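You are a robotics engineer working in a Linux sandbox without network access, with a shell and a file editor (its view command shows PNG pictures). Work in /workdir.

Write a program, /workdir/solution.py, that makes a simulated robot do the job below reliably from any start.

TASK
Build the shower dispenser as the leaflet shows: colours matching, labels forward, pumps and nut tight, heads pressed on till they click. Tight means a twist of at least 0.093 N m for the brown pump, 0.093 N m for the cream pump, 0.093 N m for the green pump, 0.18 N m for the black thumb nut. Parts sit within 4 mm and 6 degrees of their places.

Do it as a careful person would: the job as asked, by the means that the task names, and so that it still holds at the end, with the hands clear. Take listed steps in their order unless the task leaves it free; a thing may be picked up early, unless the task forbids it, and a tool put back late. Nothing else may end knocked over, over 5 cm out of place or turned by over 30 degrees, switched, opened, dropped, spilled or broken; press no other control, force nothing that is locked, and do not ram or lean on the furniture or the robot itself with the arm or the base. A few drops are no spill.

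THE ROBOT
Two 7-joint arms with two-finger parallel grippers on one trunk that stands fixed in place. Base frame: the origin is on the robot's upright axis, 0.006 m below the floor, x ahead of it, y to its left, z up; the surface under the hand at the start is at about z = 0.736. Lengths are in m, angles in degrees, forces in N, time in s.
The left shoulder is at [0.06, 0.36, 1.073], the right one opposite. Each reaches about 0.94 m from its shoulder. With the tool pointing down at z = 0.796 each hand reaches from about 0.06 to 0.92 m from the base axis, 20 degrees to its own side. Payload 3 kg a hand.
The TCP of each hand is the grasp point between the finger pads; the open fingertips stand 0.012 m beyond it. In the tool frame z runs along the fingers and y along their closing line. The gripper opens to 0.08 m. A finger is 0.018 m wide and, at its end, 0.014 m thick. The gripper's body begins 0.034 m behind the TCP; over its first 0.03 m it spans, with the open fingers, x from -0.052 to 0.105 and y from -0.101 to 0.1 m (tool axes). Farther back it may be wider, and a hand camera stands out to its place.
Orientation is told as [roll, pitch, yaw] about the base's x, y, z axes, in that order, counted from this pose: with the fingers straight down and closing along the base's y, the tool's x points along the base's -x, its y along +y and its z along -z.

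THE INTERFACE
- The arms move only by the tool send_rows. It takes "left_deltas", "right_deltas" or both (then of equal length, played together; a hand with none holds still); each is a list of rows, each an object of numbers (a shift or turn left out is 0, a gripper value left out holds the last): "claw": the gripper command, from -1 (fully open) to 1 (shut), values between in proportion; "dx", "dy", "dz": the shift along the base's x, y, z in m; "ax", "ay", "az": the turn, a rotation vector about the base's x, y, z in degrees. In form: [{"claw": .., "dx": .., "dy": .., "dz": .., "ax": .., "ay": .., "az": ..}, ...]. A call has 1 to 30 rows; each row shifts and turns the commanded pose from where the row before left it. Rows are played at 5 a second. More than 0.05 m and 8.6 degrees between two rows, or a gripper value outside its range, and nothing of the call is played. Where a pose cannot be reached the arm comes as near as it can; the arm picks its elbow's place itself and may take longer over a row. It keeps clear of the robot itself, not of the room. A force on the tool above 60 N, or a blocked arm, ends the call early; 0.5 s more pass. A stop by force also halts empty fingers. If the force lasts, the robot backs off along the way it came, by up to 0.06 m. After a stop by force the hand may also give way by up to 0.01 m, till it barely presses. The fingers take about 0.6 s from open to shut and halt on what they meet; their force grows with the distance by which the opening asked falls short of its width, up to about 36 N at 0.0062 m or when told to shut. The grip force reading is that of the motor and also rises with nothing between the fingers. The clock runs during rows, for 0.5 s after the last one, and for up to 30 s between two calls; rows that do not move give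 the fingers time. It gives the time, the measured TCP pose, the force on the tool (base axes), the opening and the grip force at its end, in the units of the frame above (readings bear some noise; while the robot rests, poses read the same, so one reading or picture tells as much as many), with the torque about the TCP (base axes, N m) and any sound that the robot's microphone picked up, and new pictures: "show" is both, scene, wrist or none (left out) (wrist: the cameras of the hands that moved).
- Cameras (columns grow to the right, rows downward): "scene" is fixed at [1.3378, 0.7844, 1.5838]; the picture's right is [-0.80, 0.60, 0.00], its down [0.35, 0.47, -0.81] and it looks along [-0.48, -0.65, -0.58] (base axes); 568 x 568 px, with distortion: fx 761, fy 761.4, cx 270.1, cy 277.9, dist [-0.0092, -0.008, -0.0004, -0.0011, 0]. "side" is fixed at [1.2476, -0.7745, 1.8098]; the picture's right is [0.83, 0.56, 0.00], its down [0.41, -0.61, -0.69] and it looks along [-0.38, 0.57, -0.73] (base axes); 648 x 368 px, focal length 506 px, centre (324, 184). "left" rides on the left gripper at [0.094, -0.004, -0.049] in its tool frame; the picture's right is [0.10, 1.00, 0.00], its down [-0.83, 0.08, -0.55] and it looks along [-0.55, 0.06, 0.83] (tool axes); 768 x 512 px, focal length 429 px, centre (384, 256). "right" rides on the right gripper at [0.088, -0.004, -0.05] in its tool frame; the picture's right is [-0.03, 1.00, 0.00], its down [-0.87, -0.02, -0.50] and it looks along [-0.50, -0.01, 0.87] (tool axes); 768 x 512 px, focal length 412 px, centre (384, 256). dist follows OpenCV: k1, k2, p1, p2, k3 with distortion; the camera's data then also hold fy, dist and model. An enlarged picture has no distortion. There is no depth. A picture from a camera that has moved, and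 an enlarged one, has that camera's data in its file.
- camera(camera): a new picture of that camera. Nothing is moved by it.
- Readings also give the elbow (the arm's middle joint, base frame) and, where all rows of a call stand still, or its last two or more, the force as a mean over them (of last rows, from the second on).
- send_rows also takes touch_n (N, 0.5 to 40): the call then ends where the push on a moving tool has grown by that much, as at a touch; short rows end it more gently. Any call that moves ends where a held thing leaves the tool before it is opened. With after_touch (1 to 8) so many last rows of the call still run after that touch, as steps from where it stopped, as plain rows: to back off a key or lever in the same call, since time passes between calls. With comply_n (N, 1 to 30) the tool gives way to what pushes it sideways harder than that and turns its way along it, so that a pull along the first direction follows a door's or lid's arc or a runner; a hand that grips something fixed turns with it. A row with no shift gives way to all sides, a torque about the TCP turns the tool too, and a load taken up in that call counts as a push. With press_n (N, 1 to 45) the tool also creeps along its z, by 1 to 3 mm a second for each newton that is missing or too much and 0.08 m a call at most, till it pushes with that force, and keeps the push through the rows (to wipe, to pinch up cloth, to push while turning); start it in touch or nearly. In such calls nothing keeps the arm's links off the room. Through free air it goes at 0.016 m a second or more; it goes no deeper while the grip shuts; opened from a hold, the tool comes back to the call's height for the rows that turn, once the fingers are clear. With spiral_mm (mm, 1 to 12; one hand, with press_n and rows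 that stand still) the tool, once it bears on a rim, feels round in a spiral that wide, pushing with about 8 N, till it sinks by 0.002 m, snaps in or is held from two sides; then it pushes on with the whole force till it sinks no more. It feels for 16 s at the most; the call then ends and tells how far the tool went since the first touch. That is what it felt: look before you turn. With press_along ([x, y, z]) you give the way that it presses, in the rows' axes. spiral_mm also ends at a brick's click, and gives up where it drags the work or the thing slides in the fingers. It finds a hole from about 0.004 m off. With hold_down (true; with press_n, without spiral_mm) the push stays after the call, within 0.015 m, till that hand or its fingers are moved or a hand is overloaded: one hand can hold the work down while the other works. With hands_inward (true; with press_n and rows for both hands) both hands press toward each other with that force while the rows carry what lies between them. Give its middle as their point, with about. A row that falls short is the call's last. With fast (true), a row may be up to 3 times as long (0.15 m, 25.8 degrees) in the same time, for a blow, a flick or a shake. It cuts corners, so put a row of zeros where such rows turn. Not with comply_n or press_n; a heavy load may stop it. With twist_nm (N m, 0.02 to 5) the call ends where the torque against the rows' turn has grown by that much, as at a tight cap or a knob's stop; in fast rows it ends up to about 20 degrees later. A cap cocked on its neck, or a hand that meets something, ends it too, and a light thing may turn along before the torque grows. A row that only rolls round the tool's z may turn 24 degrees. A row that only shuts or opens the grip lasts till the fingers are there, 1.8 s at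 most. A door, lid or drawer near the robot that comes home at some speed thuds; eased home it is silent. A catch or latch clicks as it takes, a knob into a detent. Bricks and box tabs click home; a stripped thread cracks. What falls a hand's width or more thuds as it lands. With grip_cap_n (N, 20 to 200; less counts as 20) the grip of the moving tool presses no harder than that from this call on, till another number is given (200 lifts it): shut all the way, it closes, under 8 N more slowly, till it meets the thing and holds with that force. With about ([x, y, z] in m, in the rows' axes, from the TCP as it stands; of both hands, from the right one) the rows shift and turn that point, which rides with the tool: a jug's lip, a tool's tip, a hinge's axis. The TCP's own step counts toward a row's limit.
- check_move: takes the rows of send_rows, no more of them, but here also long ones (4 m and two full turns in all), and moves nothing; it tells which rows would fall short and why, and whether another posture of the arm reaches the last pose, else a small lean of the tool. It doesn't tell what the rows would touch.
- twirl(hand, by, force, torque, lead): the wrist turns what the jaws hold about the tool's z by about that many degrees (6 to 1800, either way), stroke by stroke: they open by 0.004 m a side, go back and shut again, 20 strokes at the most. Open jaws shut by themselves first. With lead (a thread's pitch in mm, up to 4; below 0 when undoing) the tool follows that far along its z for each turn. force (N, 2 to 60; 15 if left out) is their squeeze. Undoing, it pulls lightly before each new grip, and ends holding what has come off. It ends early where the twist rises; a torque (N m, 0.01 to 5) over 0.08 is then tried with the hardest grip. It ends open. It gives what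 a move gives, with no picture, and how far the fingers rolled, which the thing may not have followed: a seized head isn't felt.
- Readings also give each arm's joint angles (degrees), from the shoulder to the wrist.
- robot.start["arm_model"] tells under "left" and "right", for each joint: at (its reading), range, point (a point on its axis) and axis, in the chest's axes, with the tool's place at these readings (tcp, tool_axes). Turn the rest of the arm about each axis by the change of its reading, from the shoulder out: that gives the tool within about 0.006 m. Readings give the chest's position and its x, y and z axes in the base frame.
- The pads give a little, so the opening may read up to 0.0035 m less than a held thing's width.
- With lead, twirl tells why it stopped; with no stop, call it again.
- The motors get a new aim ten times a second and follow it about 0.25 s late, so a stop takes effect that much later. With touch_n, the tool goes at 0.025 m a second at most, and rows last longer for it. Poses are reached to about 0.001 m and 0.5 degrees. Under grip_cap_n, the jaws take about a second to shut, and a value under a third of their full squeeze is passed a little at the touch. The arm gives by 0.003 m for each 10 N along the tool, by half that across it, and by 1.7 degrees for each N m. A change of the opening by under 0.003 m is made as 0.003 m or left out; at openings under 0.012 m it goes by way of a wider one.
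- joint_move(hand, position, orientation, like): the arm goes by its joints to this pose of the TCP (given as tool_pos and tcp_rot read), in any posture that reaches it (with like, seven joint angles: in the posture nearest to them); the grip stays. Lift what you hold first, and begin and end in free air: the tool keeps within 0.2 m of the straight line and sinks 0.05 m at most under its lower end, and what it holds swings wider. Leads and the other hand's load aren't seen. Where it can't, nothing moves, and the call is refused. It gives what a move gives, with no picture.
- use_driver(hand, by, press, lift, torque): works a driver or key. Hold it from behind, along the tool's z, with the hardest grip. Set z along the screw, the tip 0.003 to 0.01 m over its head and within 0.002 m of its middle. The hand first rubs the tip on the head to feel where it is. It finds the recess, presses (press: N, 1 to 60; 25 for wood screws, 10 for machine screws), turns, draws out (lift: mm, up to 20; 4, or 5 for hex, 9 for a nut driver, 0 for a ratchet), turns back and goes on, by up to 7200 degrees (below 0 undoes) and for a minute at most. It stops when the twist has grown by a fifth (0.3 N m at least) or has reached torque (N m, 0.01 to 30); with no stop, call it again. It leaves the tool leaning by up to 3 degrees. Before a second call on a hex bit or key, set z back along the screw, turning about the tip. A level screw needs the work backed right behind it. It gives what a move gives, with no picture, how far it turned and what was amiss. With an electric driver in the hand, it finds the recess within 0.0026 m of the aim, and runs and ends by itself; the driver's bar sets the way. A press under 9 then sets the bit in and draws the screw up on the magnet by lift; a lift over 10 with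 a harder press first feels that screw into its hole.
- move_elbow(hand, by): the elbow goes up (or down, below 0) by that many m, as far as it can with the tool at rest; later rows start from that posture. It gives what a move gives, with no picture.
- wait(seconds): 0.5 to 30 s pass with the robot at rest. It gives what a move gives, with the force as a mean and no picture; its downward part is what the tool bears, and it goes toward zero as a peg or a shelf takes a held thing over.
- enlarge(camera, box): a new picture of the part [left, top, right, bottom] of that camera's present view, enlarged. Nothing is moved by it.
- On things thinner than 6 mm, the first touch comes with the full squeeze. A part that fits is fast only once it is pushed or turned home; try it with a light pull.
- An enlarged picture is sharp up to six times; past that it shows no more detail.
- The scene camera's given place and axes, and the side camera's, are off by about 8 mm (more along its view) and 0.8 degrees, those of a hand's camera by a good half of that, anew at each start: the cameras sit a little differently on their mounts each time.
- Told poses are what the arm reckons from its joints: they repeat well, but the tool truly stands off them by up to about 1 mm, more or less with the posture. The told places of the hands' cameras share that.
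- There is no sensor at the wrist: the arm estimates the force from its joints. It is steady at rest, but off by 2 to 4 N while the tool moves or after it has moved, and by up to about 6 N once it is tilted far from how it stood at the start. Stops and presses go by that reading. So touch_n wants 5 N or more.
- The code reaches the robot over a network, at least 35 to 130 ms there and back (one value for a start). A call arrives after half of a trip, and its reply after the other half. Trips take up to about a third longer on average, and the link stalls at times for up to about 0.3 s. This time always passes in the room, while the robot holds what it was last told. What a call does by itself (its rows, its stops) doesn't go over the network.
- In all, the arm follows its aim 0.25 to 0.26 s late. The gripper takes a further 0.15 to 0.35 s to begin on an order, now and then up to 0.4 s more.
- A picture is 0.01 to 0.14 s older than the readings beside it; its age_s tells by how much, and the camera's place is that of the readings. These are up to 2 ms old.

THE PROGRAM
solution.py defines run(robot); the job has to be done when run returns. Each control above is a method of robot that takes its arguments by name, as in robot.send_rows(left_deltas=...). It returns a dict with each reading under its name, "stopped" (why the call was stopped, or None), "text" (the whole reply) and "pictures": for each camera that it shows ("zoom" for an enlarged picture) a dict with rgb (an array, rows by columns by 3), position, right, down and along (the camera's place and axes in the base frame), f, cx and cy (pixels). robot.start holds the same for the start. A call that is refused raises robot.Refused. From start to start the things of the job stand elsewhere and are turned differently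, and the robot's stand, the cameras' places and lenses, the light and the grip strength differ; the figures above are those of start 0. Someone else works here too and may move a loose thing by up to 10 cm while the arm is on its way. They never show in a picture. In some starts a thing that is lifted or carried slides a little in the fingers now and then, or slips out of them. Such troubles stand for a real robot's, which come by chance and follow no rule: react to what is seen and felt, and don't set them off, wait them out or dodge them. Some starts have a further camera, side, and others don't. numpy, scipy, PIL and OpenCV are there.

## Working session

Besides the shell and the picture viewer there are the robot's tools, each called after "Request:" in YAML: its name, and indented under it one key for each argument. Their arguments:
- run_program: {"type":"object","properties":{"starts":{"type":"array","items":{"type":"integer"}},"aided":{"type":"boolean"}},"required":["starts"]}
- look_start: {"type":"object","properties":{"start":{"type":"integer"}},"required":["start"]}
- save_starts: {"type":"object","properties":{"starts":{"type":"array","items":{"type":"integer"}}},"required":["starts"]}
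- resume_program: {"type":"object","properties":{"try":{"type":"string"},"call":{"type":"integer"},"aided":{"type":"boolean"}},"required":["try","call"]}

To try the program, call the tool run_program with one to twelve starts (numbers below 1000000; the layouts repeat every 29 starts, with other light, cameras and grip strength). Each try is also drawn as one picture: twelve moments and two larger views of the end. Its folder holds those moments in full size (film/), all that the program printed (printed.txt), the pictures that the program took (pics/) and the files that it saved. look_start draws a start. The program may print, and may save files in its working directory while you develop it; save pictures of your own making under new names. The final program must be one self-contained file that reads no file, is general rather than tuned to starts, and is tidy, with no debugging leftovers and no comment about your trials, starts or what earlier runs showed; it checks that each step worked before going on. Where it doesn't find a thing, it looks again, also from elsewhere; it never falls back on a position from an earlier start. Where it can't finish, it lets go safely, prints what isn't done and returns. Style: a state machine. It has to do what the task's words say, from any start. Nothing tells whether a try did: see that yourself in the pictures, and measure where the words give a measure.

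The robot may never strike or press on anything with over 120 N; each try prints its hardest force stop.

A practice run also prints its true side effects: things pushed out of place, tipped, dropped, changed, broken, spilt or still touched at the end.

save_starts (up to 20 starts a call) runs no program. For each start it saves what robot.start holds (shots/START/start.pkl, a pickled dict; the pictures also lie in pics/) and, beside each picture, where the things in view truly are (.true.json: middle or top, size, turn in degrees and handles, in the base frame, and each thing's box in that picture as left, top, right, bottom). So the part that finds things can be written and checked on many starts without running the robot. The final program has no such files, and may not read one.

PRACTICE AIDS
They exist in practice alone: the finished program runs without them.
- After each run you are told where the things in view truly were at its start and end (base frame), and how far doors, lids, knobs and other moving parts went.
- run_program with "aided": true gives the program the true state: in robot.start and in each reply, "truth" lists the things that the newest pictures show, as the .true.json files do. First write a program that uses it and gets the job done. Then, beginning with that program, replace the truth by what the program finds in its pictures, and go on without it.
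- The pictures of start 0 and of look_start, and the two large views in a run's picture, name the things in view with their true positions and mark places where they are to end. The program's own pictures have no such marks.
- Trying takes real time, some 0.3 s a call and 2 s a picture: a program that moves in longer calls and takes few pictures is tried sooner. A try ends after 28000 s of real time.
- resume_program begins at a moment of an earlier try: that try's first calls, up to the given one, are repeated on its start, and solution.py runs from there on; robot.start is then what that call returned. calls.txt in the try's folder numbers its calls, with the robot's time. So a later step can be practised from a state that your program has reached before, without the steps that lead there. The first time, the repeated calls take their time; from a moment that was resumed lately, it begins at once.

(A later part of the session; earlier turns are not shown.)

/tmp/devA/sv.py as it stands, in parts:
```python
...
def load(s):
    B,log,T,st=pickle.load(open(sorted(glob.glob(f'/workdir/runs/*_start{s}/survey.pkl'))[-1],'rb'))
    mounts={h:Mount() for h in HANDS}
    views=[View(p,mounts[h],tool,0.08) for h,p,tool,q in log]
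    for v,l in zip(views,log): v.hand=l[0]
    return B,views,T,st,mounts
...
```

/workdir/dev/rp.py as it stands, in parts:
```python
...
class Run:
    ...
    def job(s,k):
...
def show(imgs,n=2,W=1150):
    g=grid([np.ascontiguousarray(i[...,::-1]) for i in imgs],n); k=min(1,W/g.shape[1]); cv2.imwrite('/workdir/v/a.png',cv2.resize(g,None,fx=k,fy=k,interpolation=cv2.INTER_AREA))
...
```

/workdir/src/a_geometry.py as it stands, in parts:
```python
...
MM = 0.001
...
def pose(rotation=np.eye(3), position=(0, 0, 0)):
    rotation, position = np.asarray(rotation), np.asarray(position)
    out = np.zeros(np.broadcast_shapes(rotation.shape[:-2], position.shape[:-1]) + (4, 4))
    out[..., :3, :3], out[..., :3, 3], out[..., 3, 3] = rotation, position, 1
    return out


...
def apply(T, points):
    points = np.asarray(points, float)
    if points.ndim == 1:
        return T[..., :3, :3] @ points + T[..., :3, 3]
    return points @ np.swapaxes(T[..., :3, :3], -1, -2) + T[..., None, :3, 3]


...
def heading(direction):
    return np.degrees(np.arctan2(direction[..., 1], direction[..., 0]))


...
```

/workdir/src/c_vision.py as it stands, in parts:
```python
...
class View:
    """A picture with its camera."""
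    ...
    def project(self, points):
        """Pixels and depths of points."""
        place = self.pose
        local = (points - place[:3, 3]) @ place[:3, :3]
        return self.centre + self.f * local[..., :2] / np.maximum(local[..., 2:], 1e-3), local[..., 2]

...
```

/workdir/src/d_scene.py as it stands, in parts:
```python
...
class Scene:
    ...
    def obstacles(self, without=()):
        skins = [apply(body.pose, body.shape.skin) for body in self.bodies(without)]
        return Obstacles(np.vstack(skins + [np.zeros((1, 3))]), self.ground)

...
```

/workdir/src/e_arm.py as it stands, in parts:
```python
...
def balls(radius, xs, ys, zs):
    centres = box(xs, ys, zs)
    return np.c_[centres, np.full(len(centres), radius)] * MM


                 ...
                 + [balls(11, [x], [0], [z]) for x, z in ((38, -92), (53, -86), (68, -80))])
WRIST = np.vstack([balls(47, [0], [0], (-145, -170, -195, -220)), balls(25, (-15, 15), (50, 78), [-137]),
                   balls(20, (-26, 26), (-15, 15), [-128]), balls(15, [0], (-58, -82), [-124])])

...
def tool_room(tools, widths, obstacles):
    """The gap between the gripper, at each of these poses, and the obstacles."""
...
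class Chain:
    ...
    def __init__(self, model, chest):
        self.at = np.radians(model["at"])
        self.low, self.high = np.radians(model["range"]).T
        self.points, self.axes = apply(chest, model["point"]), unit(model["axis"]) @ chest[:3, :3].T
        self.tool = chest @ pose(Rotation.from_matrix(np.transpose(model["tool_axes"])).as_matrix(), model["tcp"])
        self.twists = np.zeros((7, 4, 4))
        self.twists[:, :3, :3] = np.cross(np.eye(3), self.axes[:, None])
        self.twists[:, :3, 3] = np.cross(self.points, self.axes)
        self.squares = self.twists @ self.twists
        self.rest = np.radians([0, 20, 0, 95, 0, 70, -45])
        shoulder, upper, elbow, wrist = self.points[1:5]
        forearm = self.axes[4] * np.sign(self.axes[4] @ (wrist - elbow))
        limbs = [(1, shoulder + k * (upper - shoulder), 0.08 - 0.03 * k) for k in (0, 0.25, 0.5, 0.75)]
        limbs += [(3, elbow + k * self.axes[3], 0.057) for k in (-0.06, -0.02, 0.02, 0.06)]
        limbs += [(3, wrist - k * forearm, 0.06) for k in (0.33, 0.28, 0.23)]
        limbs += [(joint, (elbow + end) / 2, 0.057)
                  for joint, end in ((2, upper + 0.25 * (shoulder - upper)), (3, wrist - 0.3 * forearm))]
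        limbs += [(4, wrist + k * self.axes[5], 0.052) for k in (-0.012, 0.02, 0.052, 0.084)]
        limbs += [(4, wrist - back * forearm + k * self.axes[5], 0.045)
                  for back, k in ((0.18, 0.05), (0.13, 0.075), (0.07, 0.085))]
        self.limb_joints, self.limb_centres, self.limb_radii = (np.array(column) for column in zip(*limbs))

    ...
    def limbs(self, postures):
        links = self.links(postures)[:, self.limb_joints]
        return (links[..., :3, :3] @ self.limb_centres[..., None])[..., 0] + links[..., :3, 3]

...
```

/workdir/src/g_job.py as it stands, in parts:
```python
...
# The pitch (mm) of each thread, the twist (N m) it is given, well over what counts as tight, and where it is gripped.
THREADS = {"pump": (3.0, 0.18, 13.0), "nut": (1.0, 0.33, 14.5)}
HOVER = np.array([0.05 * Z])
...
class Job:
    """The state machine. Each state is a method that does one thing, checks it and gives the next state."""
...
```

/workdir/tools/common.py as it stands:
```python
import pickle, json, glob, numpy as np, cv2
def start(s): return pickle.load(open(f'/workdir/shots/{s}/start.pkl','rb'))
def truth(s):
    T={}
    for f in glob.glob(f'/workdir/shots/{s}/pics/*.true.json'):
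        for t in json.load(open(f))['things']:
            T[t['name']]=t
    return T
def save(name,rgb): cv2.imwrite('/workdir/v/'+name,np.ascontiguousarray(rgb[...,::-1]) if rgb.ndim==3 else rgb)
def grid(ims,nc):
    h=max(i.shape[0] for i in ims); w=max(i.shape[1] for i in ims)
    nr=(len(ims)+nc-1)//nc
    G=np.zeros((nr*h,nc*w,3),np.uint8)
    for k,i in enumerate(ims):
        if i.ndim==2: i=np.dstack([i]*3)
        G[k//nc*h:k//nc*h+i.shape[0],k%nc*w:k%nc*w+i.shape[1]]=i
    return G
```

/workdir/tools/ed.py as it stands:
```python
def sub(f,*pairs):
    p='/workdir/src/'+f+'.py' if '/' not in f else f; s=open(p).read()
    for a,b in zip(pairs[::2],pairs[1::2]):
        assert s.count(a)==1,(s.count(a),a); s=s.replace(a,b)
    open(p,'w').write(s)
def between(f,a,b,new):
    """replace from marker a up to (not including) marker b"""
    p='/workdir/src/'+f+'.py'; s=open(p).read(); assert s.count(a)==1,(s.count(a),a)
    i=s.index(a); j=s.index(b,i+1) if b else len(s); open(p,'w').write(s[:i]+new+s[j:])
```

View /workdir/runs/027_start0/film.png

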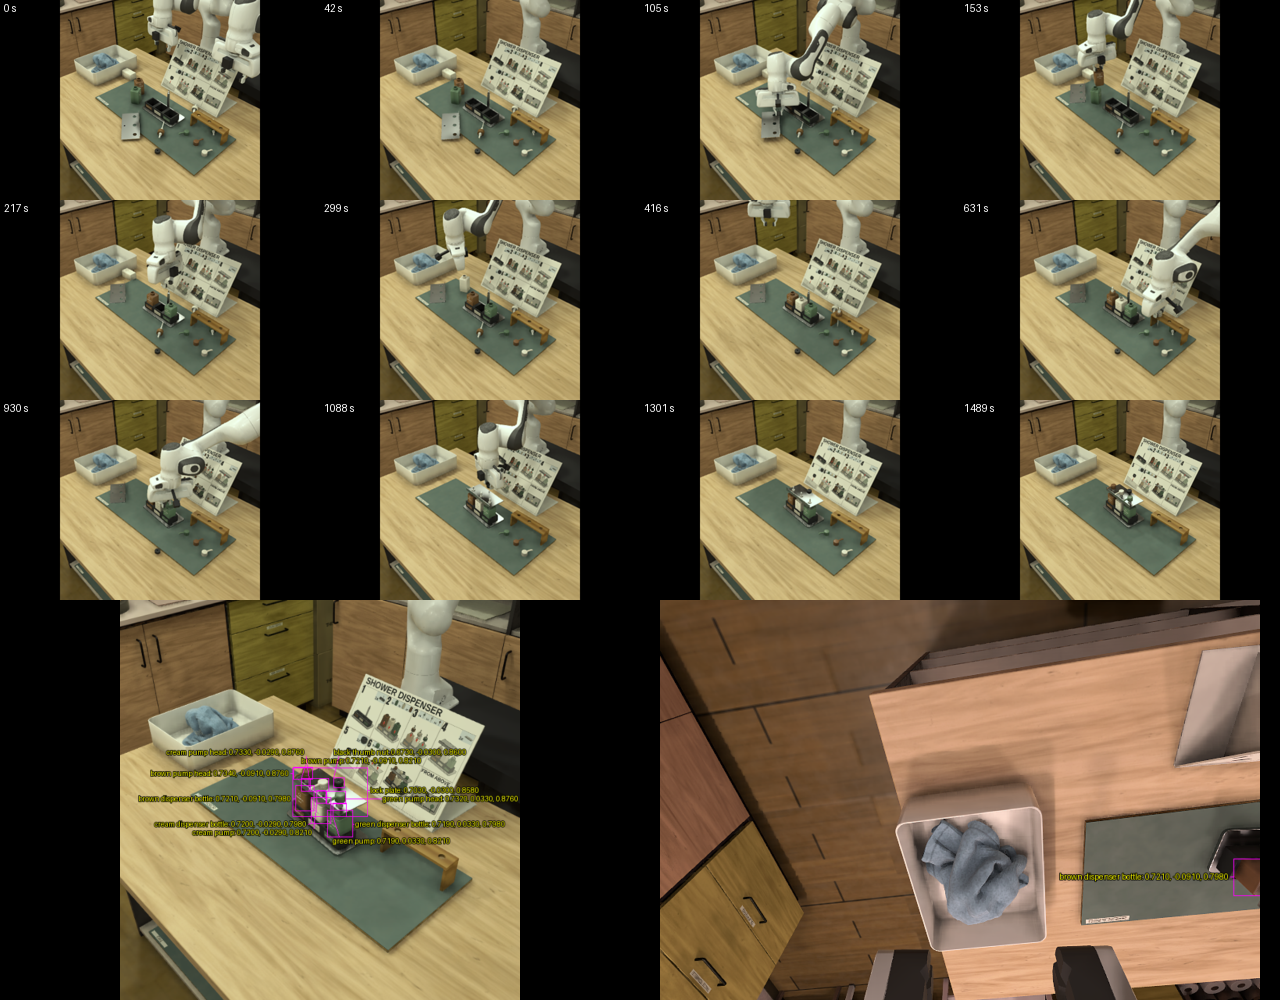

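```bash
cd /workdir; grep -h "blocked" runs/027_start1/log.txt | sed 's/.*|//' | cut -c1-260 | head -7; python tools/lg.py 027_start1 135 135 -v | cut -c1-250;  grep twirl runs/027_start*/log.txt | sed 's/.*start//;s/.log.txt://;s/force: 20, //;s/\.[0-9]\{6,\}//;s/F \[.*g [0-9.]*//;s/the twist at the wrist//' | cut -c1-220;  for s in 2 3; do echo == $s; python tools/lg.py 027_start$s -q | grep -v "pecks 1$\|seat.*cost [01]\."| cut -c1-110; done
```

```text
 the left forearm leant on something, up to 68 N hardest press of base, trunk or arm so far: 67 N stops so far: 1
 the left forearm leant on something, up to 26 N hardest press of base, trunk or arm so far: 67 N stops so far: 2
Trouble: the left arm was stopped: stopped (left hand): the arm was blocked (forearm on something outside); the commanded pose is now the measured one
 the left forearm leant on something, up to 23 N hardest press of base, trunk or arm so far: 67 N stops so far: 3
 the left forearm leant on something, up to 32 N hardest press of base, trunk or arm so far: 67 N stops so far: 4
 the left forearm leant on something, up to 27 N hardest press of base, trunk or arm so far: 67 N stops so far: 5
 the left forearm leant on something, up to 26 N hardest press of base, trunk or arm so far: 67 N stops so far: 6
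135 #306 l  {w: 41.6} z 0.9016 F [0.4, -0.8, 0.1] w 41.8 g 0.0  | hardest press of base, trunk or arm so far: 67 N stops so far: 2
135 #308 l [-1.4, 0.3, -49.9] {touch_n: 7} z 0.8518 F [0.5, -1.4, -0.7] w 41.8 g 0.1  | hardest press of base, trunk or arm so far: 67 N stops so far: 2
135 #309 l twirl  {by: 1233.7053557168986, force: 20, torque: 0.18, lead: 3.0} z 0.8763 F [0.0, 0.3, -0.7] w 79.9 g 0.0 STOP touch | hardest press of base, trunk or arm so fa
135 #310 l  {w: 41.6} z 0.8763 F [-0.1, -0.4, -0.8] w 42.1 g 0.0  | hardest press of base, trunk or arm so far: 67 N stops so far: 2
135 #311 l [0.0, 0.0, 50.0] {touch_n: 15} z 0.9265 F [0.8, 1.3, -1.5] w 42.1 g 0.1  | hardest press of base, trunk or arm so far: 67 N stops so far: 2
135 TIGHT cpu misfit 0.9 31.5 0.0 False
0   #242 r twirl  {by: 971, torque: 0.18, lead: 3.0} z 0.8470  STOP  rose to the torque asked for | fingers rolled: 612.0 strokes: 6
0   #330 l twirl  {by: 1031, torque: 0.18, lead: 3.0} z 0.8464  STOP  rose to the torque asked for | fingers rolled: 617.0 strokes: 6
0   #423 l twirl  {by: 983, torque: 0.18, lead: 3.0} z 0.8462  STOP  rose to the torque asked for | fingers rolled: 633.0 strokes: 6
0   #533 r twirl  {by: 1800.0, torque: 0.33, lead: 1.0} z 0.8707   | fingers rolled: 1060.0 strokes: 7
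0   #534 r twirl  {by: 1800.0, torque: 0.33, lead: 1.0} z 0.8689   | fingers rolled: 900.0 strokes: 6
0   #535 r twirl  {by: 1621, torque: 0.33, lead: 1.0} z 0.8679  STOP  rose to the torque asked for | fingers rolled: 325.0 strokes: 4
1   #249 l twirl  {by: 1305, torque: 0.18, lead: 3.0} z 0.8471  STOP  rose to the torque asked for | hardest press of base, trunk or arm so far: 67 N stops so far: 2 fingers rolled: 753.0 strokes: 7
1   #309 l twirl  {by: 1233, torque: 0.18, lead: 3.0} z 0.8763  STOP touch | hardest press of base, trunk or arm so far: 67 N stops so far: 2 fingers rolled: 520.0 strokes: 4
2   #146 l twirl  {by: 1166, torque: 0.18, lead: 3.0} z 0.8454  STOP  rose to the torque asked for | fingers rolled: 797.0 strokes: 7
2   #186 l twirl  {by: 1010, torque: 0.18, lead: 3.0} z 0.8448  STOP  rose to the torque asked for | fingers rolled: 787.0 strokes: 7
2   #561 l twirl  {by: 1142, torque: 0.18, lead: 3.0} z 0.8449  STOP  rose to the torque asked for | fingers rolled: 788.0 strokes: 7
2   #661 l twirl  {by: 1800.0, torque: 0.33, lead: 1.0} z 0.8704   | fingers rolled: 1070.0 strokes: 7
2   #662 l twirl  {by: 1800.0, torque: 0.33, lead: 1.0} z 0.8683   | fingers rolled: 900.0 strokes: 6
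2   #663 l twirl  {by: 1367, torque: 0.33, lead: 1.0} z 0.8678  STOP  rose to the torque asked for | fingers rolled: 274.0 strokes: 4
3   #357 r twirl  {by: 1078, torque: 0.18, lead: 3.0} z 0.8395  STOP  rose to the torque asked for | fingers rolled: 813.0 strokes: 7
3   #430 r twirl  {by: 1246, torque: 0.18, lead: 3.0} z 0.8406  STOP  rose to the torque asked for | fingers rolled: 814.0 strokes: 7
== 2
34 Trouble: the right arm finds no clear way
47 PLAN gpu seat left lean 60 w 31.0 cost 2.5 [ 0. 4. 11.]
55 TIGHT gpu misfit 1.6 0.9 0.0 cpu 0
61 PLAN cpu seat left lean 50 w 31.0 cost 3.0 [ 0. 4. 12.]
67 INSER cpu misfit 1.9 5.0 0.0 False pecks 2
69 TIGHT cpu misfit 1.0 0.3 0.0 cpu 0
75 PLAN bpu rack left lean 70 w 13.7 cost 3.1 [ 0. 3. 30.]
81 INSER bpu misfit 363.0 49.1 0.0 False pecks 19
81 Trouble: the brown pump does not go into its place
84 PLAN bpu rack left lean 70 w 14.2 cost 0.8 [ 0. 2. 30.]
87 INSER bpu misfit 360.1 48.8 0.2 False pecks 19
87 Trouble: the brown pump does not go into its place
90 PLAN bpu rack left lean 76 w 14.2 cost 1.7 [ 0. 4. 28.]
93 INSER bpu misfit 360.5 46.8 0.2 False pecks 19
93 Trouble: the brown pump does not go into its place
96 PLAN bpu rack left lean 78 w 14.0 cost 2.1 [-0. 4. 26.]
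99 INSER bpu misfit 361.2 51.1 0.2 False pecks 19
99 Trouble: the brown pump does not go into its place
102 PLAN bpu rack left lean 85 w 14.0 cost 3.0 [ 0. 6. 24.]
105 INSER bpu misfit 360.8 53.1 0.2 False pecks 19
105 Trouble: the brown pump does not go into its place
108 PLAN bpu spot left lean 96 w 14.0 cost 0.4 [ 0. 8. 21.]
116 PLAN bpu seat left lean 40 w 31.0 cost 2.5 [ 0. 3. 12.]
124 TIGHT bpu misfit 1.2 0.4 0.0 cpu 0
144 Trouble: the black nut is not where it was
157 INSER bnu misfit 1.4 7.0 0.2 False pecks 3
159 TIGHT bnu misfit 2.4 2.5 0.0 cpu 0
172 #697 l [0.0, 0.0, -45.0] {touch_n: 40} z 0.8858 F [-2.1, 4.8, 5.2] w 23.8 g 40.9 STOP row 8: touch | heard
186 #732 l [0.0, 0.0, -45.0] {touch_n: 40} z 0.8831 F [-3.7, 3.3, 2.5] w 24.4 g 40.2 STOP row 8: touch | heard
193 PLAN ghe spot left lean 0 w 53.2 cost 2.2 [ 0. -14. 17.]
211 #787 l [0.0, 0.0, -45.0] {touch_n: 22} z 0.8832 F [3.3, 2.2, 0.5] w 24.1 g 40.7 STOP row 6: touch | heard:
217 The dispenser is built.
217 END t=1542 real 1797
== 3
4 PLAN bpu drag right lean 90 w 0.0 cost 2.8 [ 1. 16. -43.]
12 PLAN bpu drag right lean 87 w 0.0 cost 4.2 [ 1. 16. -59.]
18 PLAN bpu drag right lean 83 w 0.0 cost 2.7 [ -6. 19. -32.]
24 PLAN bpu drag right lean 84 w 0.0 cost 4.2 [ -9. 19. -38.]
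30 PLAN bpu drag right lean 85 w 0.0 cost 5.3 [ -9. 19. -65.]
38 PLAN ghe drag right lean 20 w 0.0 cost 1.0 [-11. -9. 36.]
44 PLAN ghe spot right lean 15 w 25.6 cost 2.8 [ 2. -2. 23.]
48 PLAN ghe spot right lean 3 w 25.6 cost 0.4 [-0. 0. 23.]
88 Trouble: the left arm finds no clear way
92 Trouble: the left arm finds no clear way
96 Trouble: the left arm finds no clear way
99 PLAN cbo spot left lean 10 w 23.7 cost 0.8 [ 0. -1. 96.]
111 Trouble: the left arm finds no clear way
115 Trouble: the left arm finds no clear way
119 Trouble: the left arm finds no clear way
122 PLAN cbo spot left lean 1 w 24.4 cost 0.7 [ 0. -0. 96.]
134 Trouble: the left arm finds no clear way
138 Trouble: the left arm finds no clear way
142 Trouble: the left arm finds no clear way
145 PLAN cbo spot left lean 1 w 24.4 cost 0.7 [ 0. -1. 95.]
157 Trouble: the left arm finds no clear way
161 Trouble: the left arm finds no clear way
165 Trouble: the left arm finds no clear way
168 PLAN cbo spot left lean 1 w 24.4 cost 0.7 [ 0. -0. 96.]
189 PLAN cpu seat right lean 100 w 31.5 cost 3.9 [0. 5. 8.]
197 TIGHT cpu misfit 0.4 -0.5 0.0 cpu 0
204 PLAN bpu rack right lean 60 w 6.7 cost 2.7 [ 0. 2. 43.]
221 INSER bpu misfit 1.4 6.2 0.3 False pecks 2
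223 TIGHT bpu misfit 1.0 0.5 0.0 cpu 0
229 PLAN gpu drag right lean 80 w 0.0 cost 4.3 [ -6. 19. -63.]
237 PLAN gpu drag right lean 80 w 0.0 cost 5.6 [ -6. 19. -66.]
245 PLAN gpu drag right lean 81 w 0.0 cost 6.6 [ -6. 19. -62.]
253 PLAN gpu rack right lean 40 w 6.7 cost 4.0 [-0. 2. 44.]
254 Trouble: the right arm finds no clear way
255 STOPPED
255 END t=1034 real 1145
```

```bash
cd /workdir/dev; cat > t32.py <<'E'
from rp import *
R=Run(sys.argv[1])
for k in map(int,sys.argv[2:]):
    j=R.job(k); S=j.scene
    for h in j.hands:
        if h.parked: continue
        L=h.chain.limbs(h.posture)[0]; o=[]
        for b in S.furniture:
            d=cKDTree(apply(b.pose,b.shape.skin)).query(L)[0]-h.chain.limb_radii; o.append((d.argmin(),round(d.min()/MM,1)))
        print(k,R.snaps[k][0],h.name,np.degrees(h.posture).round(0),o,'tool',(tool_room(h.pose[None],h.width,S.obstacles([j.part]))/MM).round(1))
l=S.furniture[2]; print(l.middle,heading(l.pose[:3,0]),np.ptp(l.shape.corners,axis=0))
last=None
for s in R.shots:
    t=s['truth'].get('shower dispenser leaflet')
    if t and t['centre']!=last: last=t['centre']; print(s['k'],t['centre'],t['yaw'],t['size'])
E
OPENBLAS_NUM_THREADS=1 python t32.py 027_start1 71 72 79 165 173 181 211; python - <<'E'
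import json,glob
t=json.load(open(glob.glob('/workdir/shots/1/pics/*scene.true.json')[0]))
print([x for x in (t if isinstance(t,list) else t.get('things',t)) if 'leaf' in x['name']])
E
```

```text
71 grasp left [ 28.  22. -11. 142.  -6.   4.  26.] [(16, 173.3), (13, 299.9), (13, 40.9), (13, 693.6)] tool [12.7]
72 recover left [ 27.  24. -11. 141.  -5.   2.  26.] [(16, 163.0), (13, 290.8), (13, 41.7), (13, 691.9)] tool [12.9]
79 recover left [  32.   22.  -14.  142.   -1.    4. -156.] [(16, 176.8), (13, 298.3), (13, 34.0), (13, 687.8)] tool [22.3]
165 recover left [  0.  27.  15. 148.   3. -10.  12.] [(16, 169.6), (13, 309.3), (13, 31.8), (13, 704.0)] tool [21.3]
173 recover left [   1.   29.   13.  146.    0.  -10. -166.] [(16, 160.9), (13, 304.7), (13, 34.7), (13, 705.2)] tool [13.]
181 recover left [ 28.  31. -10. 138.   0.  -2.  21.] [(16, 130.9), (13, 265.7), (13, 22.6), (13, 675.7)] tool [3.7]
[{'name': 'shower dispenser leaflet', 'centre': [0.413, -0.036, 0.869], 'size': [0.421, 0.193, 0.266], 'yaw': 94.0, 'tilt': 0, 'foot_top_z': [0.737, 1.002], 'box': [268, 75, 509, 332]}]Traceback (most recent call last):
  File "/workdir/dev/t32.py", line 4, in <module>
    j=R.job(k); S=j.scene
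  File "/workdir/dev/rp.py", line 13, in job
    d=s.snaps[k][1]
      ~~~~~~~^^^
IndexError: list index out of range
```

```bash
cd /workdir/dev; OPENBLAS_NUM_THREADS=1 python t32.py 027_start1 72; ls ../runs/027_start1/film; grep -n "^\[7[0-9]\]\|^\[16[34]\]\|^\[17[12]\]" ../runs/027_start1/log.txt | head -20; python - <<'E'
from rp import *
R=Run('027_start1'); j=R.job(72); h=j.hands[0]; print(np.c_[h.chain.limbs(h.posture)[0],h.chain.limb_radii].round(3)); print(h.pose.round(3)); l=j.scene.furniture[2]; print(apply(l.pose,l.shape.corners).round(3))
E
```

```text
72 recover left [ 27.  24. -11. 141.  -5.   2.  26.] [(16, 163.0), (13, 290.8), (13, 41.7), (13, 691.9)] tool [12.9]
[ 0.40908609 -0.03716401  0.87115474] 94.5956814183193 [0.42268741 0.19350651 0.27026049]
0 [0.413, -0.036, 0.869] 94.0 [0.421, 0.193, 0.266]
70 [0.399, -0.037, 0.878] 94.0 [0.421, 0.193, 0.266]
74 [0.402, -0.035, 0.869] 97.0 [0.421, 0.193, 0.266]
89 [0.399, -0.034, 0.869] 98.0 [0.421, 0.193, 0.266]
150 [0.404, -0.034, 0.869] 99.0 [0.421, 0.193, 0.266]
163 [0.4, -0.039, 0.869] 100.0 [0.421, 0.193, 0.266]
167 [0.392, -0.048, 0.869] 100.0 [0.421, 0.193, 0.266]
175 [0.392, -0.049, 0.869] 101.0 [0.421, 0.193, 0.266]
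183 [0.388, -0.049, 0.869] 102.0 [0.421, 0.193, 0.266]
00_0s.png
01_34s.png
02_99s.png
03_146s.png
04_209s.png
05_291s.png
06_455s.png
07_679s.png
08_928s.png
09_1087s.png
10_1280s.png
11_1456s.png
180:[70] APPROACH brown pump t=326
184:[71] GRASP brown pump t=336
187:[72] RECOVER brown pump t=338
189:[73] CHOOSE brown pump t=339
191:[74] INSPECT brown pump t=339
193:[75] JUDGE brown pump t=350
195:[76] CHOOSE brown pump t=350
197:[77] PLAN brown pump t=350
199:[78] APPROACH brown pump t=350
203:[79] RECOVER brown pump t=363
397:[163] APPROACH brown pump t=1219
401:[164] GRASP brown pump t=1233
414:[171] APPROACH brown pump t=1247
417:[172] GRASP brown pump t=1257
[[0.06  0.36  1.073 0.08 ]
 [0.088 0.346 1.145 0.073]
 [0.117 0.331 1.218 0.065]
 [0.145 0.317 1.29  0.058]
 [0.229 0.226 1.325 0.057]
 [0.241 0.264 1.328 0.057]
 [0.252 0.302 1.331 0.057]
 [0.264 0.34  1.334 0.057]
 [0.337 0.257 1.301 0.06 ]
 [0.351 0.257 1.253 0.06 ]
 [0.366 0.256 1.205 0.06 ]
 [0.196 0.3   1.31  0.057]
 [0.296 0.27  1.301 0.057]
 [0.426 0.243 0.983 0.052]
 [0.438 0.272 0.986 0.052]
 [0.45  0.302 0.99  0.052]
 [0.462 0.331 0.993 0.052]
 [0.398 0.302 1.162 0.045]
 [0.422 0.324 1.116 0.045]
 [0.443 0.333 1.06  0.045]]
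[[-0.968 -0.049  0.247  0.561]
 [-0.049  0.999  0.006  0.221]
 [-0.247 -0.007 -0.969  0.803]
 [ 0.     0.     0.     1.   ]]
[[ 0.522 -0.24   0.738]
 [ 0.519 -0.24   0.736]
 [ 0.378 -0.252  1.006]
 [ 0.375 -0.252  1.005]
 [ 0.33  -0.256  0.736]
 [ 0.489  0.181  0.738]
 [ 0.485  0.181  0.736]
 [ 0.344  0.17   1.006]
 [ 0.341  0.169  1.005]
 [ 0.296  0.166  0.736]]
```

View /workdir/runs/027_start1/film.png

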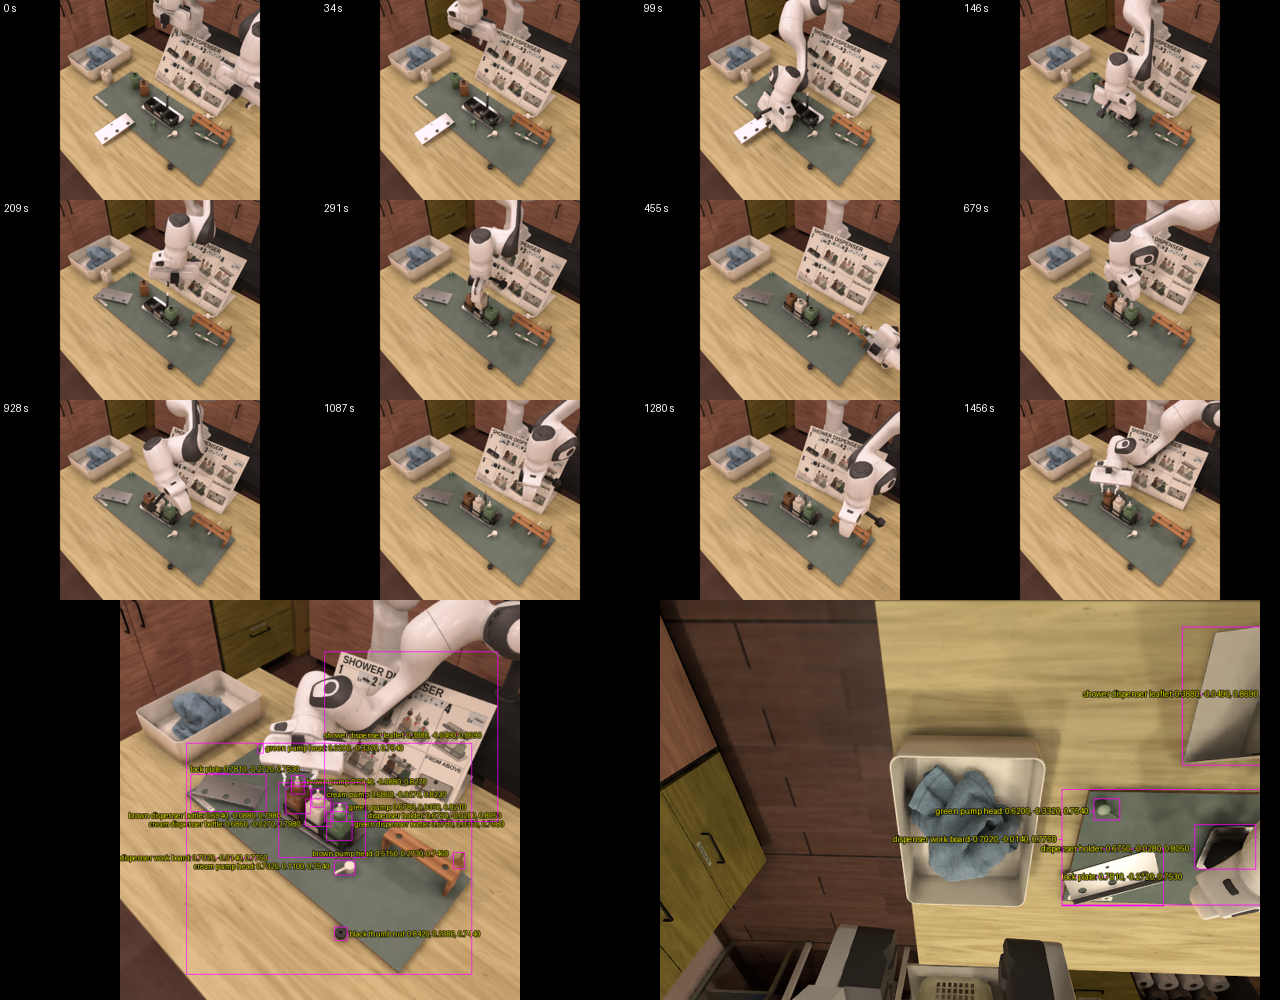

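```bash
cd /workdir/dev; cat > t33.py <<'E'
from rp import *
out=[]
for name,k,f in (('027_start1',210,'film/11_1456s.png'),('027_start1',None,'pics/000_scene.png')):
    R=Run(name); j=R.job(k) if k else Job(R); img=cv2.imread(R.dir+'/'+f)[...,::-1]; print(img.shape)
    v=View({**R.start['pictures']['scene'],'rgb':img}); img=cv2.resize(v.rgb,None,fx=2,fy=2,interpolation=cv2.INTER_CUBIC)
    for h in j.hands:
        print(h.chain.axes.round(2)[5],h.chain.axes.round(2)[3])
        px,d=v.project(h.chain.limbs(h.posture)[0])
        for p,r in zip(px,h.chain.limb_radii*v.f/d): cv2.circle(img,tuple((p*2).astype(int).tolist()),int(2*r),(255,0,255),1,cv2.LINE_AA)
    out.append(img[:620,400:])
show(out)
E
OPENBLAS_NUM_THREADS=1 python t33.py
```

```text
(400, 640, 3)
[0.19 0.98 0.  ] [0.19 0.98 0.  ]
[-0.42  0.91 -0.  ] [-0.43  0.9  -0.02]
(568, 568, 3)
[0.19 0.98 0.  ] [0.19 0.98 0.  ]
[-0.42  0.91 -0.  ] [-0.43  0.9  -0.02]
```

View /workdir/v/a.png

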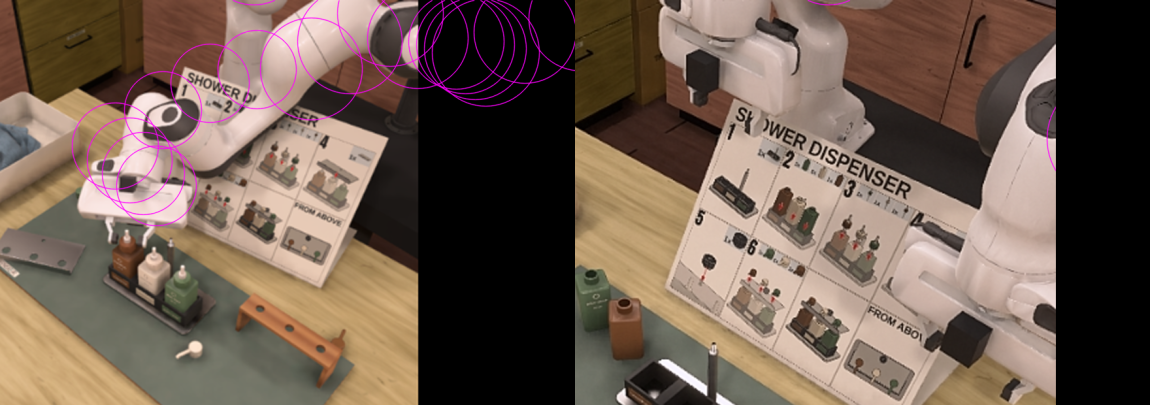

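```bash
cd /workdir/dev; cat > t33.py <<'E'
from rp import *
import re
out=[]
for name,k,f in (('027_start1',210,'film/11_1456s.png'),):
  for flip in (1,-1):
    R=Run(name); j=R.job(k); img=cv2.resize(cv2.imread(R.dir+'/'+f)[...,::-1][:,120:520],(568,568))
    v=View({**R.start['pictures']['scene'],'rgb':img}); img=cv2.resize(v.rgb,None,fx=2,fy=2,interpolation=cv2.INTER_CUBIC)
    for h in j.hands:
        c=h.chain
        if flip<0: c.limb_centres[13:]-=2*np.outer((c.limb_centres[13:]-c.points[4])@c.axes[5],c.axes[5])
        px,d=v.project(c.limbs(h.posture)[0]); print(np.degrees(h.posture).round())
        for p,r in zip(px,c.limb_radii*v.f/d): cv2.circle(img,tuple((p*2).astype(int).tolist()),int(2*r),(255,0,255),1,cv2.LINE_AA)
    out.append(img[:620,300:])
show(out); print(R.start['arm_model']['left'])
E
OPENBLAS_NUM_THREADS=1 python t33.py
```

```text
[ 61.  64. -23.  68. -53.  62. -60.]
[-35. -28.  -0. 129.   0.  79. -35.]
[ 61.  64. -23.  68. -53.  62. -60.]
[-35. -28.  -0. 129.   0.  79. -35.]
{'at': [7.84, -1.17, 3.0, 131.54, 0.06, 49.63, 10.8], 'range': [[-164.0, 164.0], [-99.0, 99.0], [-164.0, 164.0], [6.0, 174.0], [-164.0, 164.0], [-33.0, 179.0], [-209.0, 119.0]], 'point': [[0.06, 0.36, 0.0], [0.06, 0.36, 0.0], [0.0536, 0.3609, 0.3159], [0.1346, 0.3454, 0.3176], [0.4744, 0.2804, 0.1317], [0.4744, 0.2804, 0.1317], [0.5609, 0.264, 0.0247]], 'axis': [[0.0, 0.0, -1.0], [0.1365, 0.9906, 0.0], [0.0203, -0.0028, -0.9998], [0.1882, 0.9821, 0.0011], [-0.7484, 0.1427, 0.6478], [0.1876, 0.9823, 0.0003], [0.0, -0.0003, 1.0]], 'slides': [False, False, False, False, False, False, False], 'tcp': [0.5609, 0.264, -0.0753], 'tool_axes': [[-1.0, 0.0002, 0.0], [0.0002, 1.0, 0.0003], [0.0, 0.0003, -1.0]]}
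```

View /workdir/v/a.png

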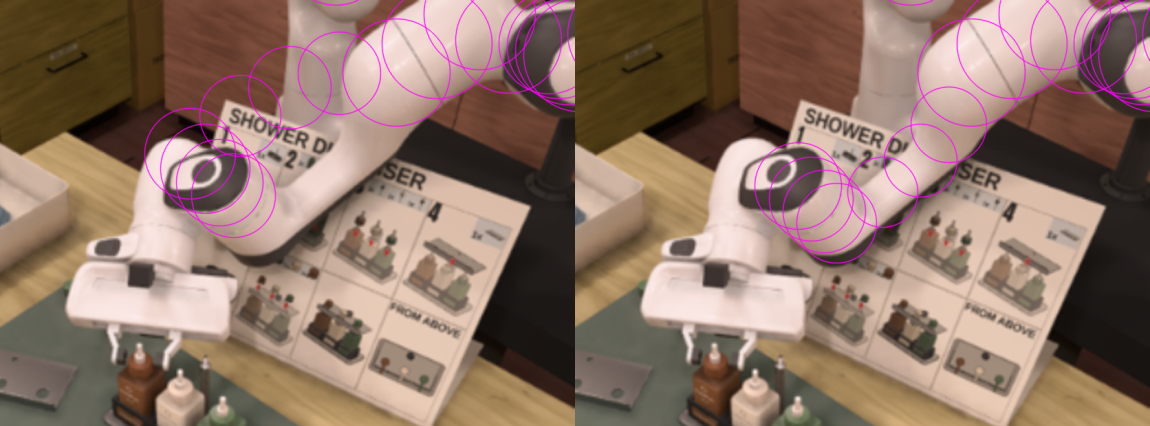

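```bash
cd /workdir/tools; python - <<'E'
from ed import *
sub('e_arm','''        limbs += [(4, wrist + k * self.axes[5], 0.052) for k in (-0.012, 0.02, 0.052, 0.084)]
        limbs += [(4, wrist - back * forearm + k * self.axes[5], 0.045)
                  for back, k in ((0.18, 0.05), (0.13, 0.075), (0.07, 0.085))]
''','''        limbs += [(4, wrist - k * self.axes[5], 0.052) for k in (-0.012, 0.022, 0.056, 0.09)]
        limbs += [(4, wrist - back * forearm - k * self.axes[5], 0.045)
                  for back, k in ((0.185, 0.035), (0.15, 0.062), (0.11, 0.08), (0.06, 0.088))]
''')
E
cd ../dev; OPENBLAS_NUM_THREADS=1 python t32.py 027_start1 71 72 79 165 173 181 136 210| head -8; ls ../runs/027_start3/film | tail -1; sed -i "s#('027_start1',210,'film/11_1456s.png'),#('027_start1',210,'film/11_1456s.png'),('027_start3',254,'film/11_1035s.png')#; s/for flip in (1,-1)/for flip in (1,)/; s/; print(R.start.*//" t33.py; OPENBLAS_NUM_THREADS=1 python t33.py
```

```text
71 grasp left [ 28.  22. -11. 142.  -6.   4.  26.] [(13, 183.4), (16, 279.6), (16, -20.9), (16, 627.6)] tool [12.7]
72 recover left [ 27.  24. -11. 141.  -5.   2.  26.] [(13, 172.5), (16, 272.0), (16, -19.8), (16, 625.0)] tool [12.9]
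79 recover left [  32.   22.  -14.  142.   -1.    4. -156.] [(13, 186.7), (16, 275.2), (16, -21.3), (16, 620.1)] tool [22.3]
165 recover left [  0.  27.  15. 148.   3. -10.  12.] [(13, 181.3), (16, 291.2), (16, -43.8), (16, 635.4)] tool [21.3]
173 recover left [   1.   29.   13.  146.    0.  -10. -166.] [(13, 173.1), (16, 286.8), (16, -39.9), (16, 636.9)] tool [13.]
181 recover left [ 28.  31. -10. 138.   0.  -2.  21.] [(13, 143.0), (16, 245.5), (16, -35.9), (16, 606.4)] tool [3.7]
136 inspect left [ 25.  41.   8.  80.  -6.  60. -26.] [(13, 280.1), (14, 222.9), (20, 180.4), (16, 485.3)] tool [25.]
210 release left [ 61.  64. -23.  68. -53.  62. -60.] [(16, 144.6), (14, 143.2), (19, -34.7), (15, 322.8)] tool [2.2]
11_1035s.png
[ 61.  64. -23.  68. -53.  62. -60.]
[-35. -28.  -0. 129.   0.  79. -35.]
[-35. -28.  -0. 129.   0.  79. -36.]
[  17.   56.   -8.   64.  -21.   72. -167.]
```

View /workdir/v/a.png

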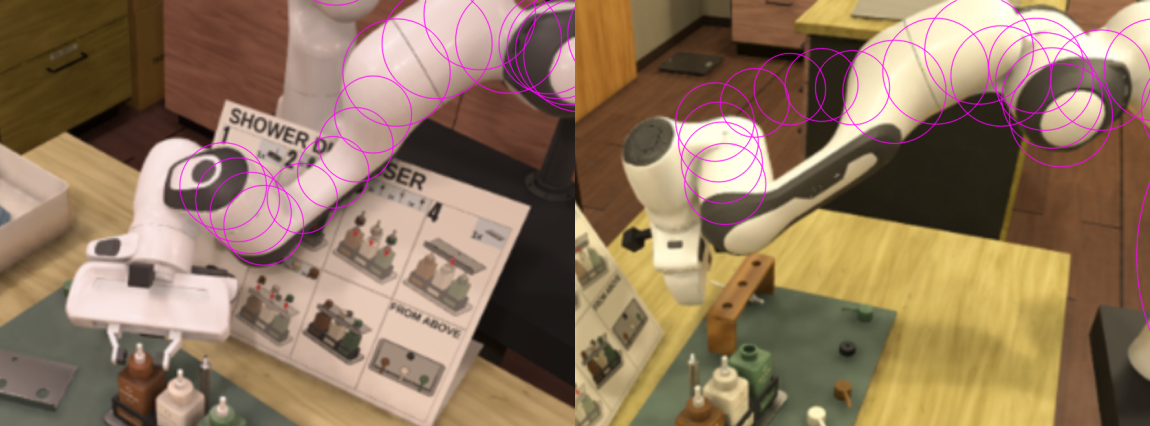

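```bash
cd /workdir/tools; python - <<'E'
from ed import *
sub('e_arm','''        limbs += [(4, wrist - k * self.axes[5], 0.052) for k in (-0.012, 0.022, 0.056, 0.09)]
        limbs += [(4, wrist - back * forearm - k * self.axes[5], 0.045)
''','''        inward = -np.sign(shoulder[1]) * self.axes[5]
        limbs += [(4, wrist + k * inward, 0.052) for k in (-0.012, 0.022, 0.056, 0.09)]
        limbs += [(4, wrist - back * forearm + k * inward, 0.045)
''','''balls(25, (-15, 15), (50, 78), [-137]),
                   balls(20, (-26, 26), (-15, 15), [-128]), balls(15, [0], (-58, -82), [-124])])''','''balls(25, (-15, 15), (-78, -50, 50, 78), [-137]),
                   balls(20, (-26, 26), (-15, 15), [-128])])''')
sub('g_job','(3.0, 0.18, 13.0)','(3.0, 0.18, 19.0)')
E
cd ..; python tools/lg.py 027_start2 76 81 -v -h | cut -c1-170 | head -30; cd dev; OPENBLAS_NUM_THREADS=1 python rp.py 027_start2 78 80
```

```text
76 #198 l  {w: 25.7} z 0.8715 F [0.6, 1.8, -0.6] w 25.3 g 0.1  |
76 #202 l  {w: 25.7} z 0.8065 F [2.2, 2.8, 0.2] w 25.3 g 0.0  |
76 APPRO bpu tilt 86.5/86 err [ 0.2 0.9 -0.1] yaw -11.0 True
77 #204 l [13.3, 5.7, -47.9] {touch_n: 7} z 0.7581 F [1.7, 0.8, 0.8] w 25.3 g 0.1  |
77 #205 l  {w: 0.0} z 0.7581 F [1.8, 0.8, 0.7] w 12.2 g 41.3  |
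77 #206 l [-1.5, 1.3, 4.0] {touch_n: 15} z 0.7610 F [2.3, 2.0, -1.2] w 12.2 g 41.2  |
77 #207 l [-44.4, 37.3, 16.0] {touch_n: 15} z 0.7776 F [2.7, 2.1, -0.2] w 12.2 g 40.6  |
78 GAUGE bpu tilt 85.8/87 err [0. 0.8 0.2] yaw -10.6 True hold [ 0.3 0.1 -0.2 -0.1 -0.5 -0.2]
80 AIM bpu tilt 1.3/3 err [-1.9 -1.7 -0.3] yaw -76.5 True holder err [0.5 1.4 0.8] -0.1 hold [ 0.1 -0.1 -0.5 -0.1 -1.7 0.7]
81 #216 l [1.1, 0.9, -0.3]  z 0.9280 F [-0.5, 0.4, -0.4] w 12.0 g 41.0  |
81 #217 l [0.0, 0.0, -89.0] {touch_n: 6} z 0.9111 F [0.0, -0.3, 2.4] w 12.0 g 40.4 STOP row 7: touch |
81 #218 l [0.0, 0.0, 3.0]  z 0.9145 F [1.0, 0.3, 0.3] w 12.0 g 41.3  |
81 #219 l [-0.8, -1.0, 0.0]  z 0.9143 F [1.5, 1.0, 0.3] w 12.0 g 40.9  |
81 #220 l [0.0, 0.0, -75.5] {touch_n: 6} z 0.9110 F [0.2, 0.6, 2.1] w 12.0 g 41.1 STOP row 3: touch |
81 #221 l [0.0, 0.0, 3.0]  z 0.9141 F [0.8, 1.2, -0.1] w 12.0 g 40.8  |
81 #222 l [1.7, 2.0, 0.0]  z 0.9139 F [1.3, 0.2, -0.3] w 12.0 g 41.4  |
81 #223 l [0.0, 0.0, -75.4] {touch_n: 6} z 0.9109 F [-0.2, -0.5, 1.3] w 12.0 g 41.0 STOP row 3: touch |
81 #224 l [0.0, 0.0, 3.0]  z 0.9141 F [0.2, -1.3, 0.2] w 12.0 g 40.7  |
81 #225 l [-0.4, -2.2, 0.0]  z 0.9139 F [0.8, -0.5, 0.6] w 12.0 g 40.4  |
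81 #226 l [0.0, 0.0, -75.3] {touch_n: 6} z 0.9109 F [-0.4, -0.3, 3.3] w 12.0 g 40.8 STOP row 4: touch |
81 #227 l [0.0, 0.0, 3.0]  z 0.9127 F [1.3, -0.3, -0.4] w 12.0 g 41.8  |
81 #228 l [-0.9, 2.4, 0.0]  z 0.9127 F [1.6, -1.7, -0.6] w 12.0 g 40.5  |
81 #229 l [0.0, 0.0, -75.3] {touch_n: 6} z 0.9109 F [1.0, -0.8, -0.4] w 12.0 g 41.7 STOP row 3: touch |
81 #230 l [0.0, 0.0, 3.0]  z 0.9146 F [0.2, 0.8, -0.4] w 12.0 g 40.6  |
81 #231 l [1.7, -1.4, 0.0]  z 0.9143 F [1.0, 0.4, -1.3] w 12.0 g 40.4  |
81 #232 l [0.0, 0.0, -75.3] {touch_n: 6} z 0.9108 F [0.2, -0.3, 1.2] w 12.0 g 40.8 STOP row 3: touch |
81 #233 l [0.0, 0.0, 3.0]  z 0.9142 F [0.1, 1.1, -0.9] w 12.0 g 41.4  |
81 #234 l [-2.6, 0.4, 0.0]  z 0.9142 F [1.0, -0.8, 0.3] w 12.0 g 40.8  |
81 #235 l [0.0, 0.0, -75.2] {touch_n: 6} z 0.9110 F [0.5, 0.6, 1.3] w 12.0 g 40.7 STOP row 3: touch |
81 #236 l [0.0, 0.0, 3.0]  z 0.9140 F [0.6, 0.2, -0.5] w 12.0 g 40.8  |
```

View /workdir/v/a.png

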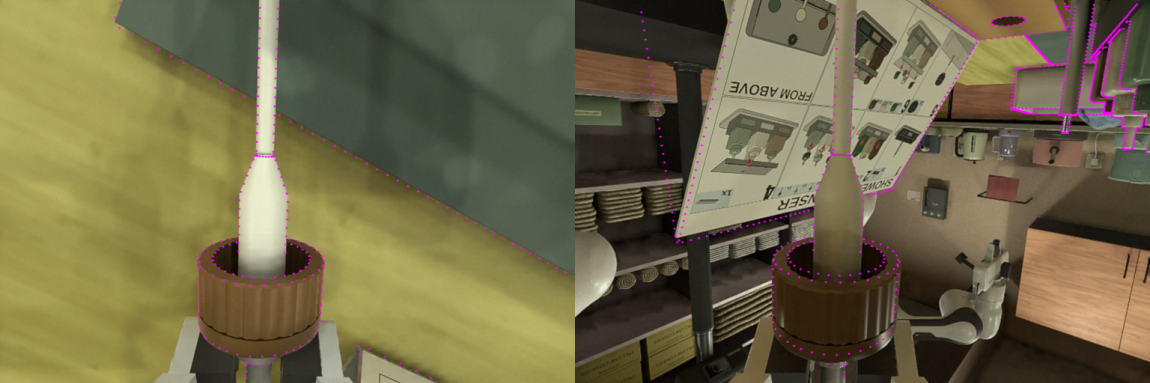

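```bash
cd /workdir; python tools/lg.py 027_start2 82 116 -h | cut -c1-170 | grep -v PLAN; cat dev/mv.py; python dev/mv.py 027_start2 2>&1 | tail
```

```text
83 GAUGE bpu tilt 1.2/5 err [-1.6 -1.7 -0.2] yaw -76.1 True hold [ 0. -0.7 -0.8 0. 0.3 -0.4]
86 AIM bpu tilt 0.0/4 err [ 0.3 -2.8 0.5] yaw -76.3 True holder err [-0.3 1.6 0.8] 0.4 hold [-0.1 0.4 -0.2 0.1 0.1 -0.1]
87 INSER bpu misfit 360.1 48.8 0.2 False pecks 19
87 Trouble: the brown pump does not go into its place
89 GAUGE bpu tilt 6.1/10 err [ 0.9 -3.8 -0.1] yaw -76.8 True hold [-0.8 -0.4 -1. 0.4 6. -0.6]
92 AIM bpu tilt 0.5/4 err [ 3.2 -3. 0.3] yaw -77.3 True holder err [-0.3 1.6 0.8] 0.4 hold [0.3 0.2 0.4 0.2 0.6 0.3]
93 INSER bpu misfit 360.5 46.8 0.2 False pecks 19
93 Trouble: the brown pump does not go into its place
95 GAUGE bpu tilt 1.8/15 err [ 7.6 -5.2 0.1] yaw -79.0 True hold [-1.7 0.5 -1.6 0.1 1.6 -0.8]
98 AIM bpu tilt 6.5/13 err [-2.6 -5.8 2.3] yaw -78.9 True holder err [0.5 4.5 0.8] 0.4 hold [-0.8 -0.6 -1. -0. 6.7 0.3]
99 INSER bpu misfit 361.2 51.1 0.2 False pecks 19
99 Trouble: the brown pump does not go into its place
101 GAUGE bpu tilt 7.3/16 err [-3.3 -6.5 2.1] yaw -79.6 True hold [-1.7 -0.6 -2.1 -0. 7.4 -0.5]
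104 AIM bpu tilt 7.0/9 err [ 0.6 -4.3 4.6] yaw -79.8 True holder err [-0.5 4. 0.8] -1.2 hold [-0.7 0.7 -0.8 0. 6.9 1.3]
105 INSER bpu misfit 360.8 53.1 0.2 False pecks 19
105 Trouble: the brown pump does not go into its place
107 GAUGE bpu tilt 10.4/11 err [ 1.2 -5.2 4.4] yaw -80.8 True hold [-1.3 0.8 -1.6 0.2 10.4 1.7]
110 AIM bpu tilt 91.0/91 err [-4.2 -2.5 -3.6] yaw 7.1 True holder err [-0.6 0.6 0.8] -0.6 hold [-0.4 -0.2 -0.5 0.2 0.9 -0. ]
113 INSPE bpu tilt 86.6/86 err [0.3 0.5 0.3] yaw -11.8 True holder err [-0.2 0.3 0.8] -0.2
# when did furniture move?
from rp import *
R=Run(sys.argv[1]); last={}
for sh in R.shots:
    for n,t in sh['truth'].items():
        if any(w in n for w in('holder','board','leaflet','basket')):
            v=np.r_[np.array(t['centre'])*1000,t['yaw']]
            if n in last and np.abs(v-last[n]).max()>1.5: print(sh['k'],R.snaps[sh['k']][0],n.split()[-1],(v-last[n]).round(0),end=' | '); last[n]=v
            last.setdefault(n,v)
print()
70 inspect holder [ -1.   3.   0. -10.] | 125 inspect holder [ 0.  0.  0. -2.] | 160 inspect holder [-2.  0.  0.  1.] | 
```

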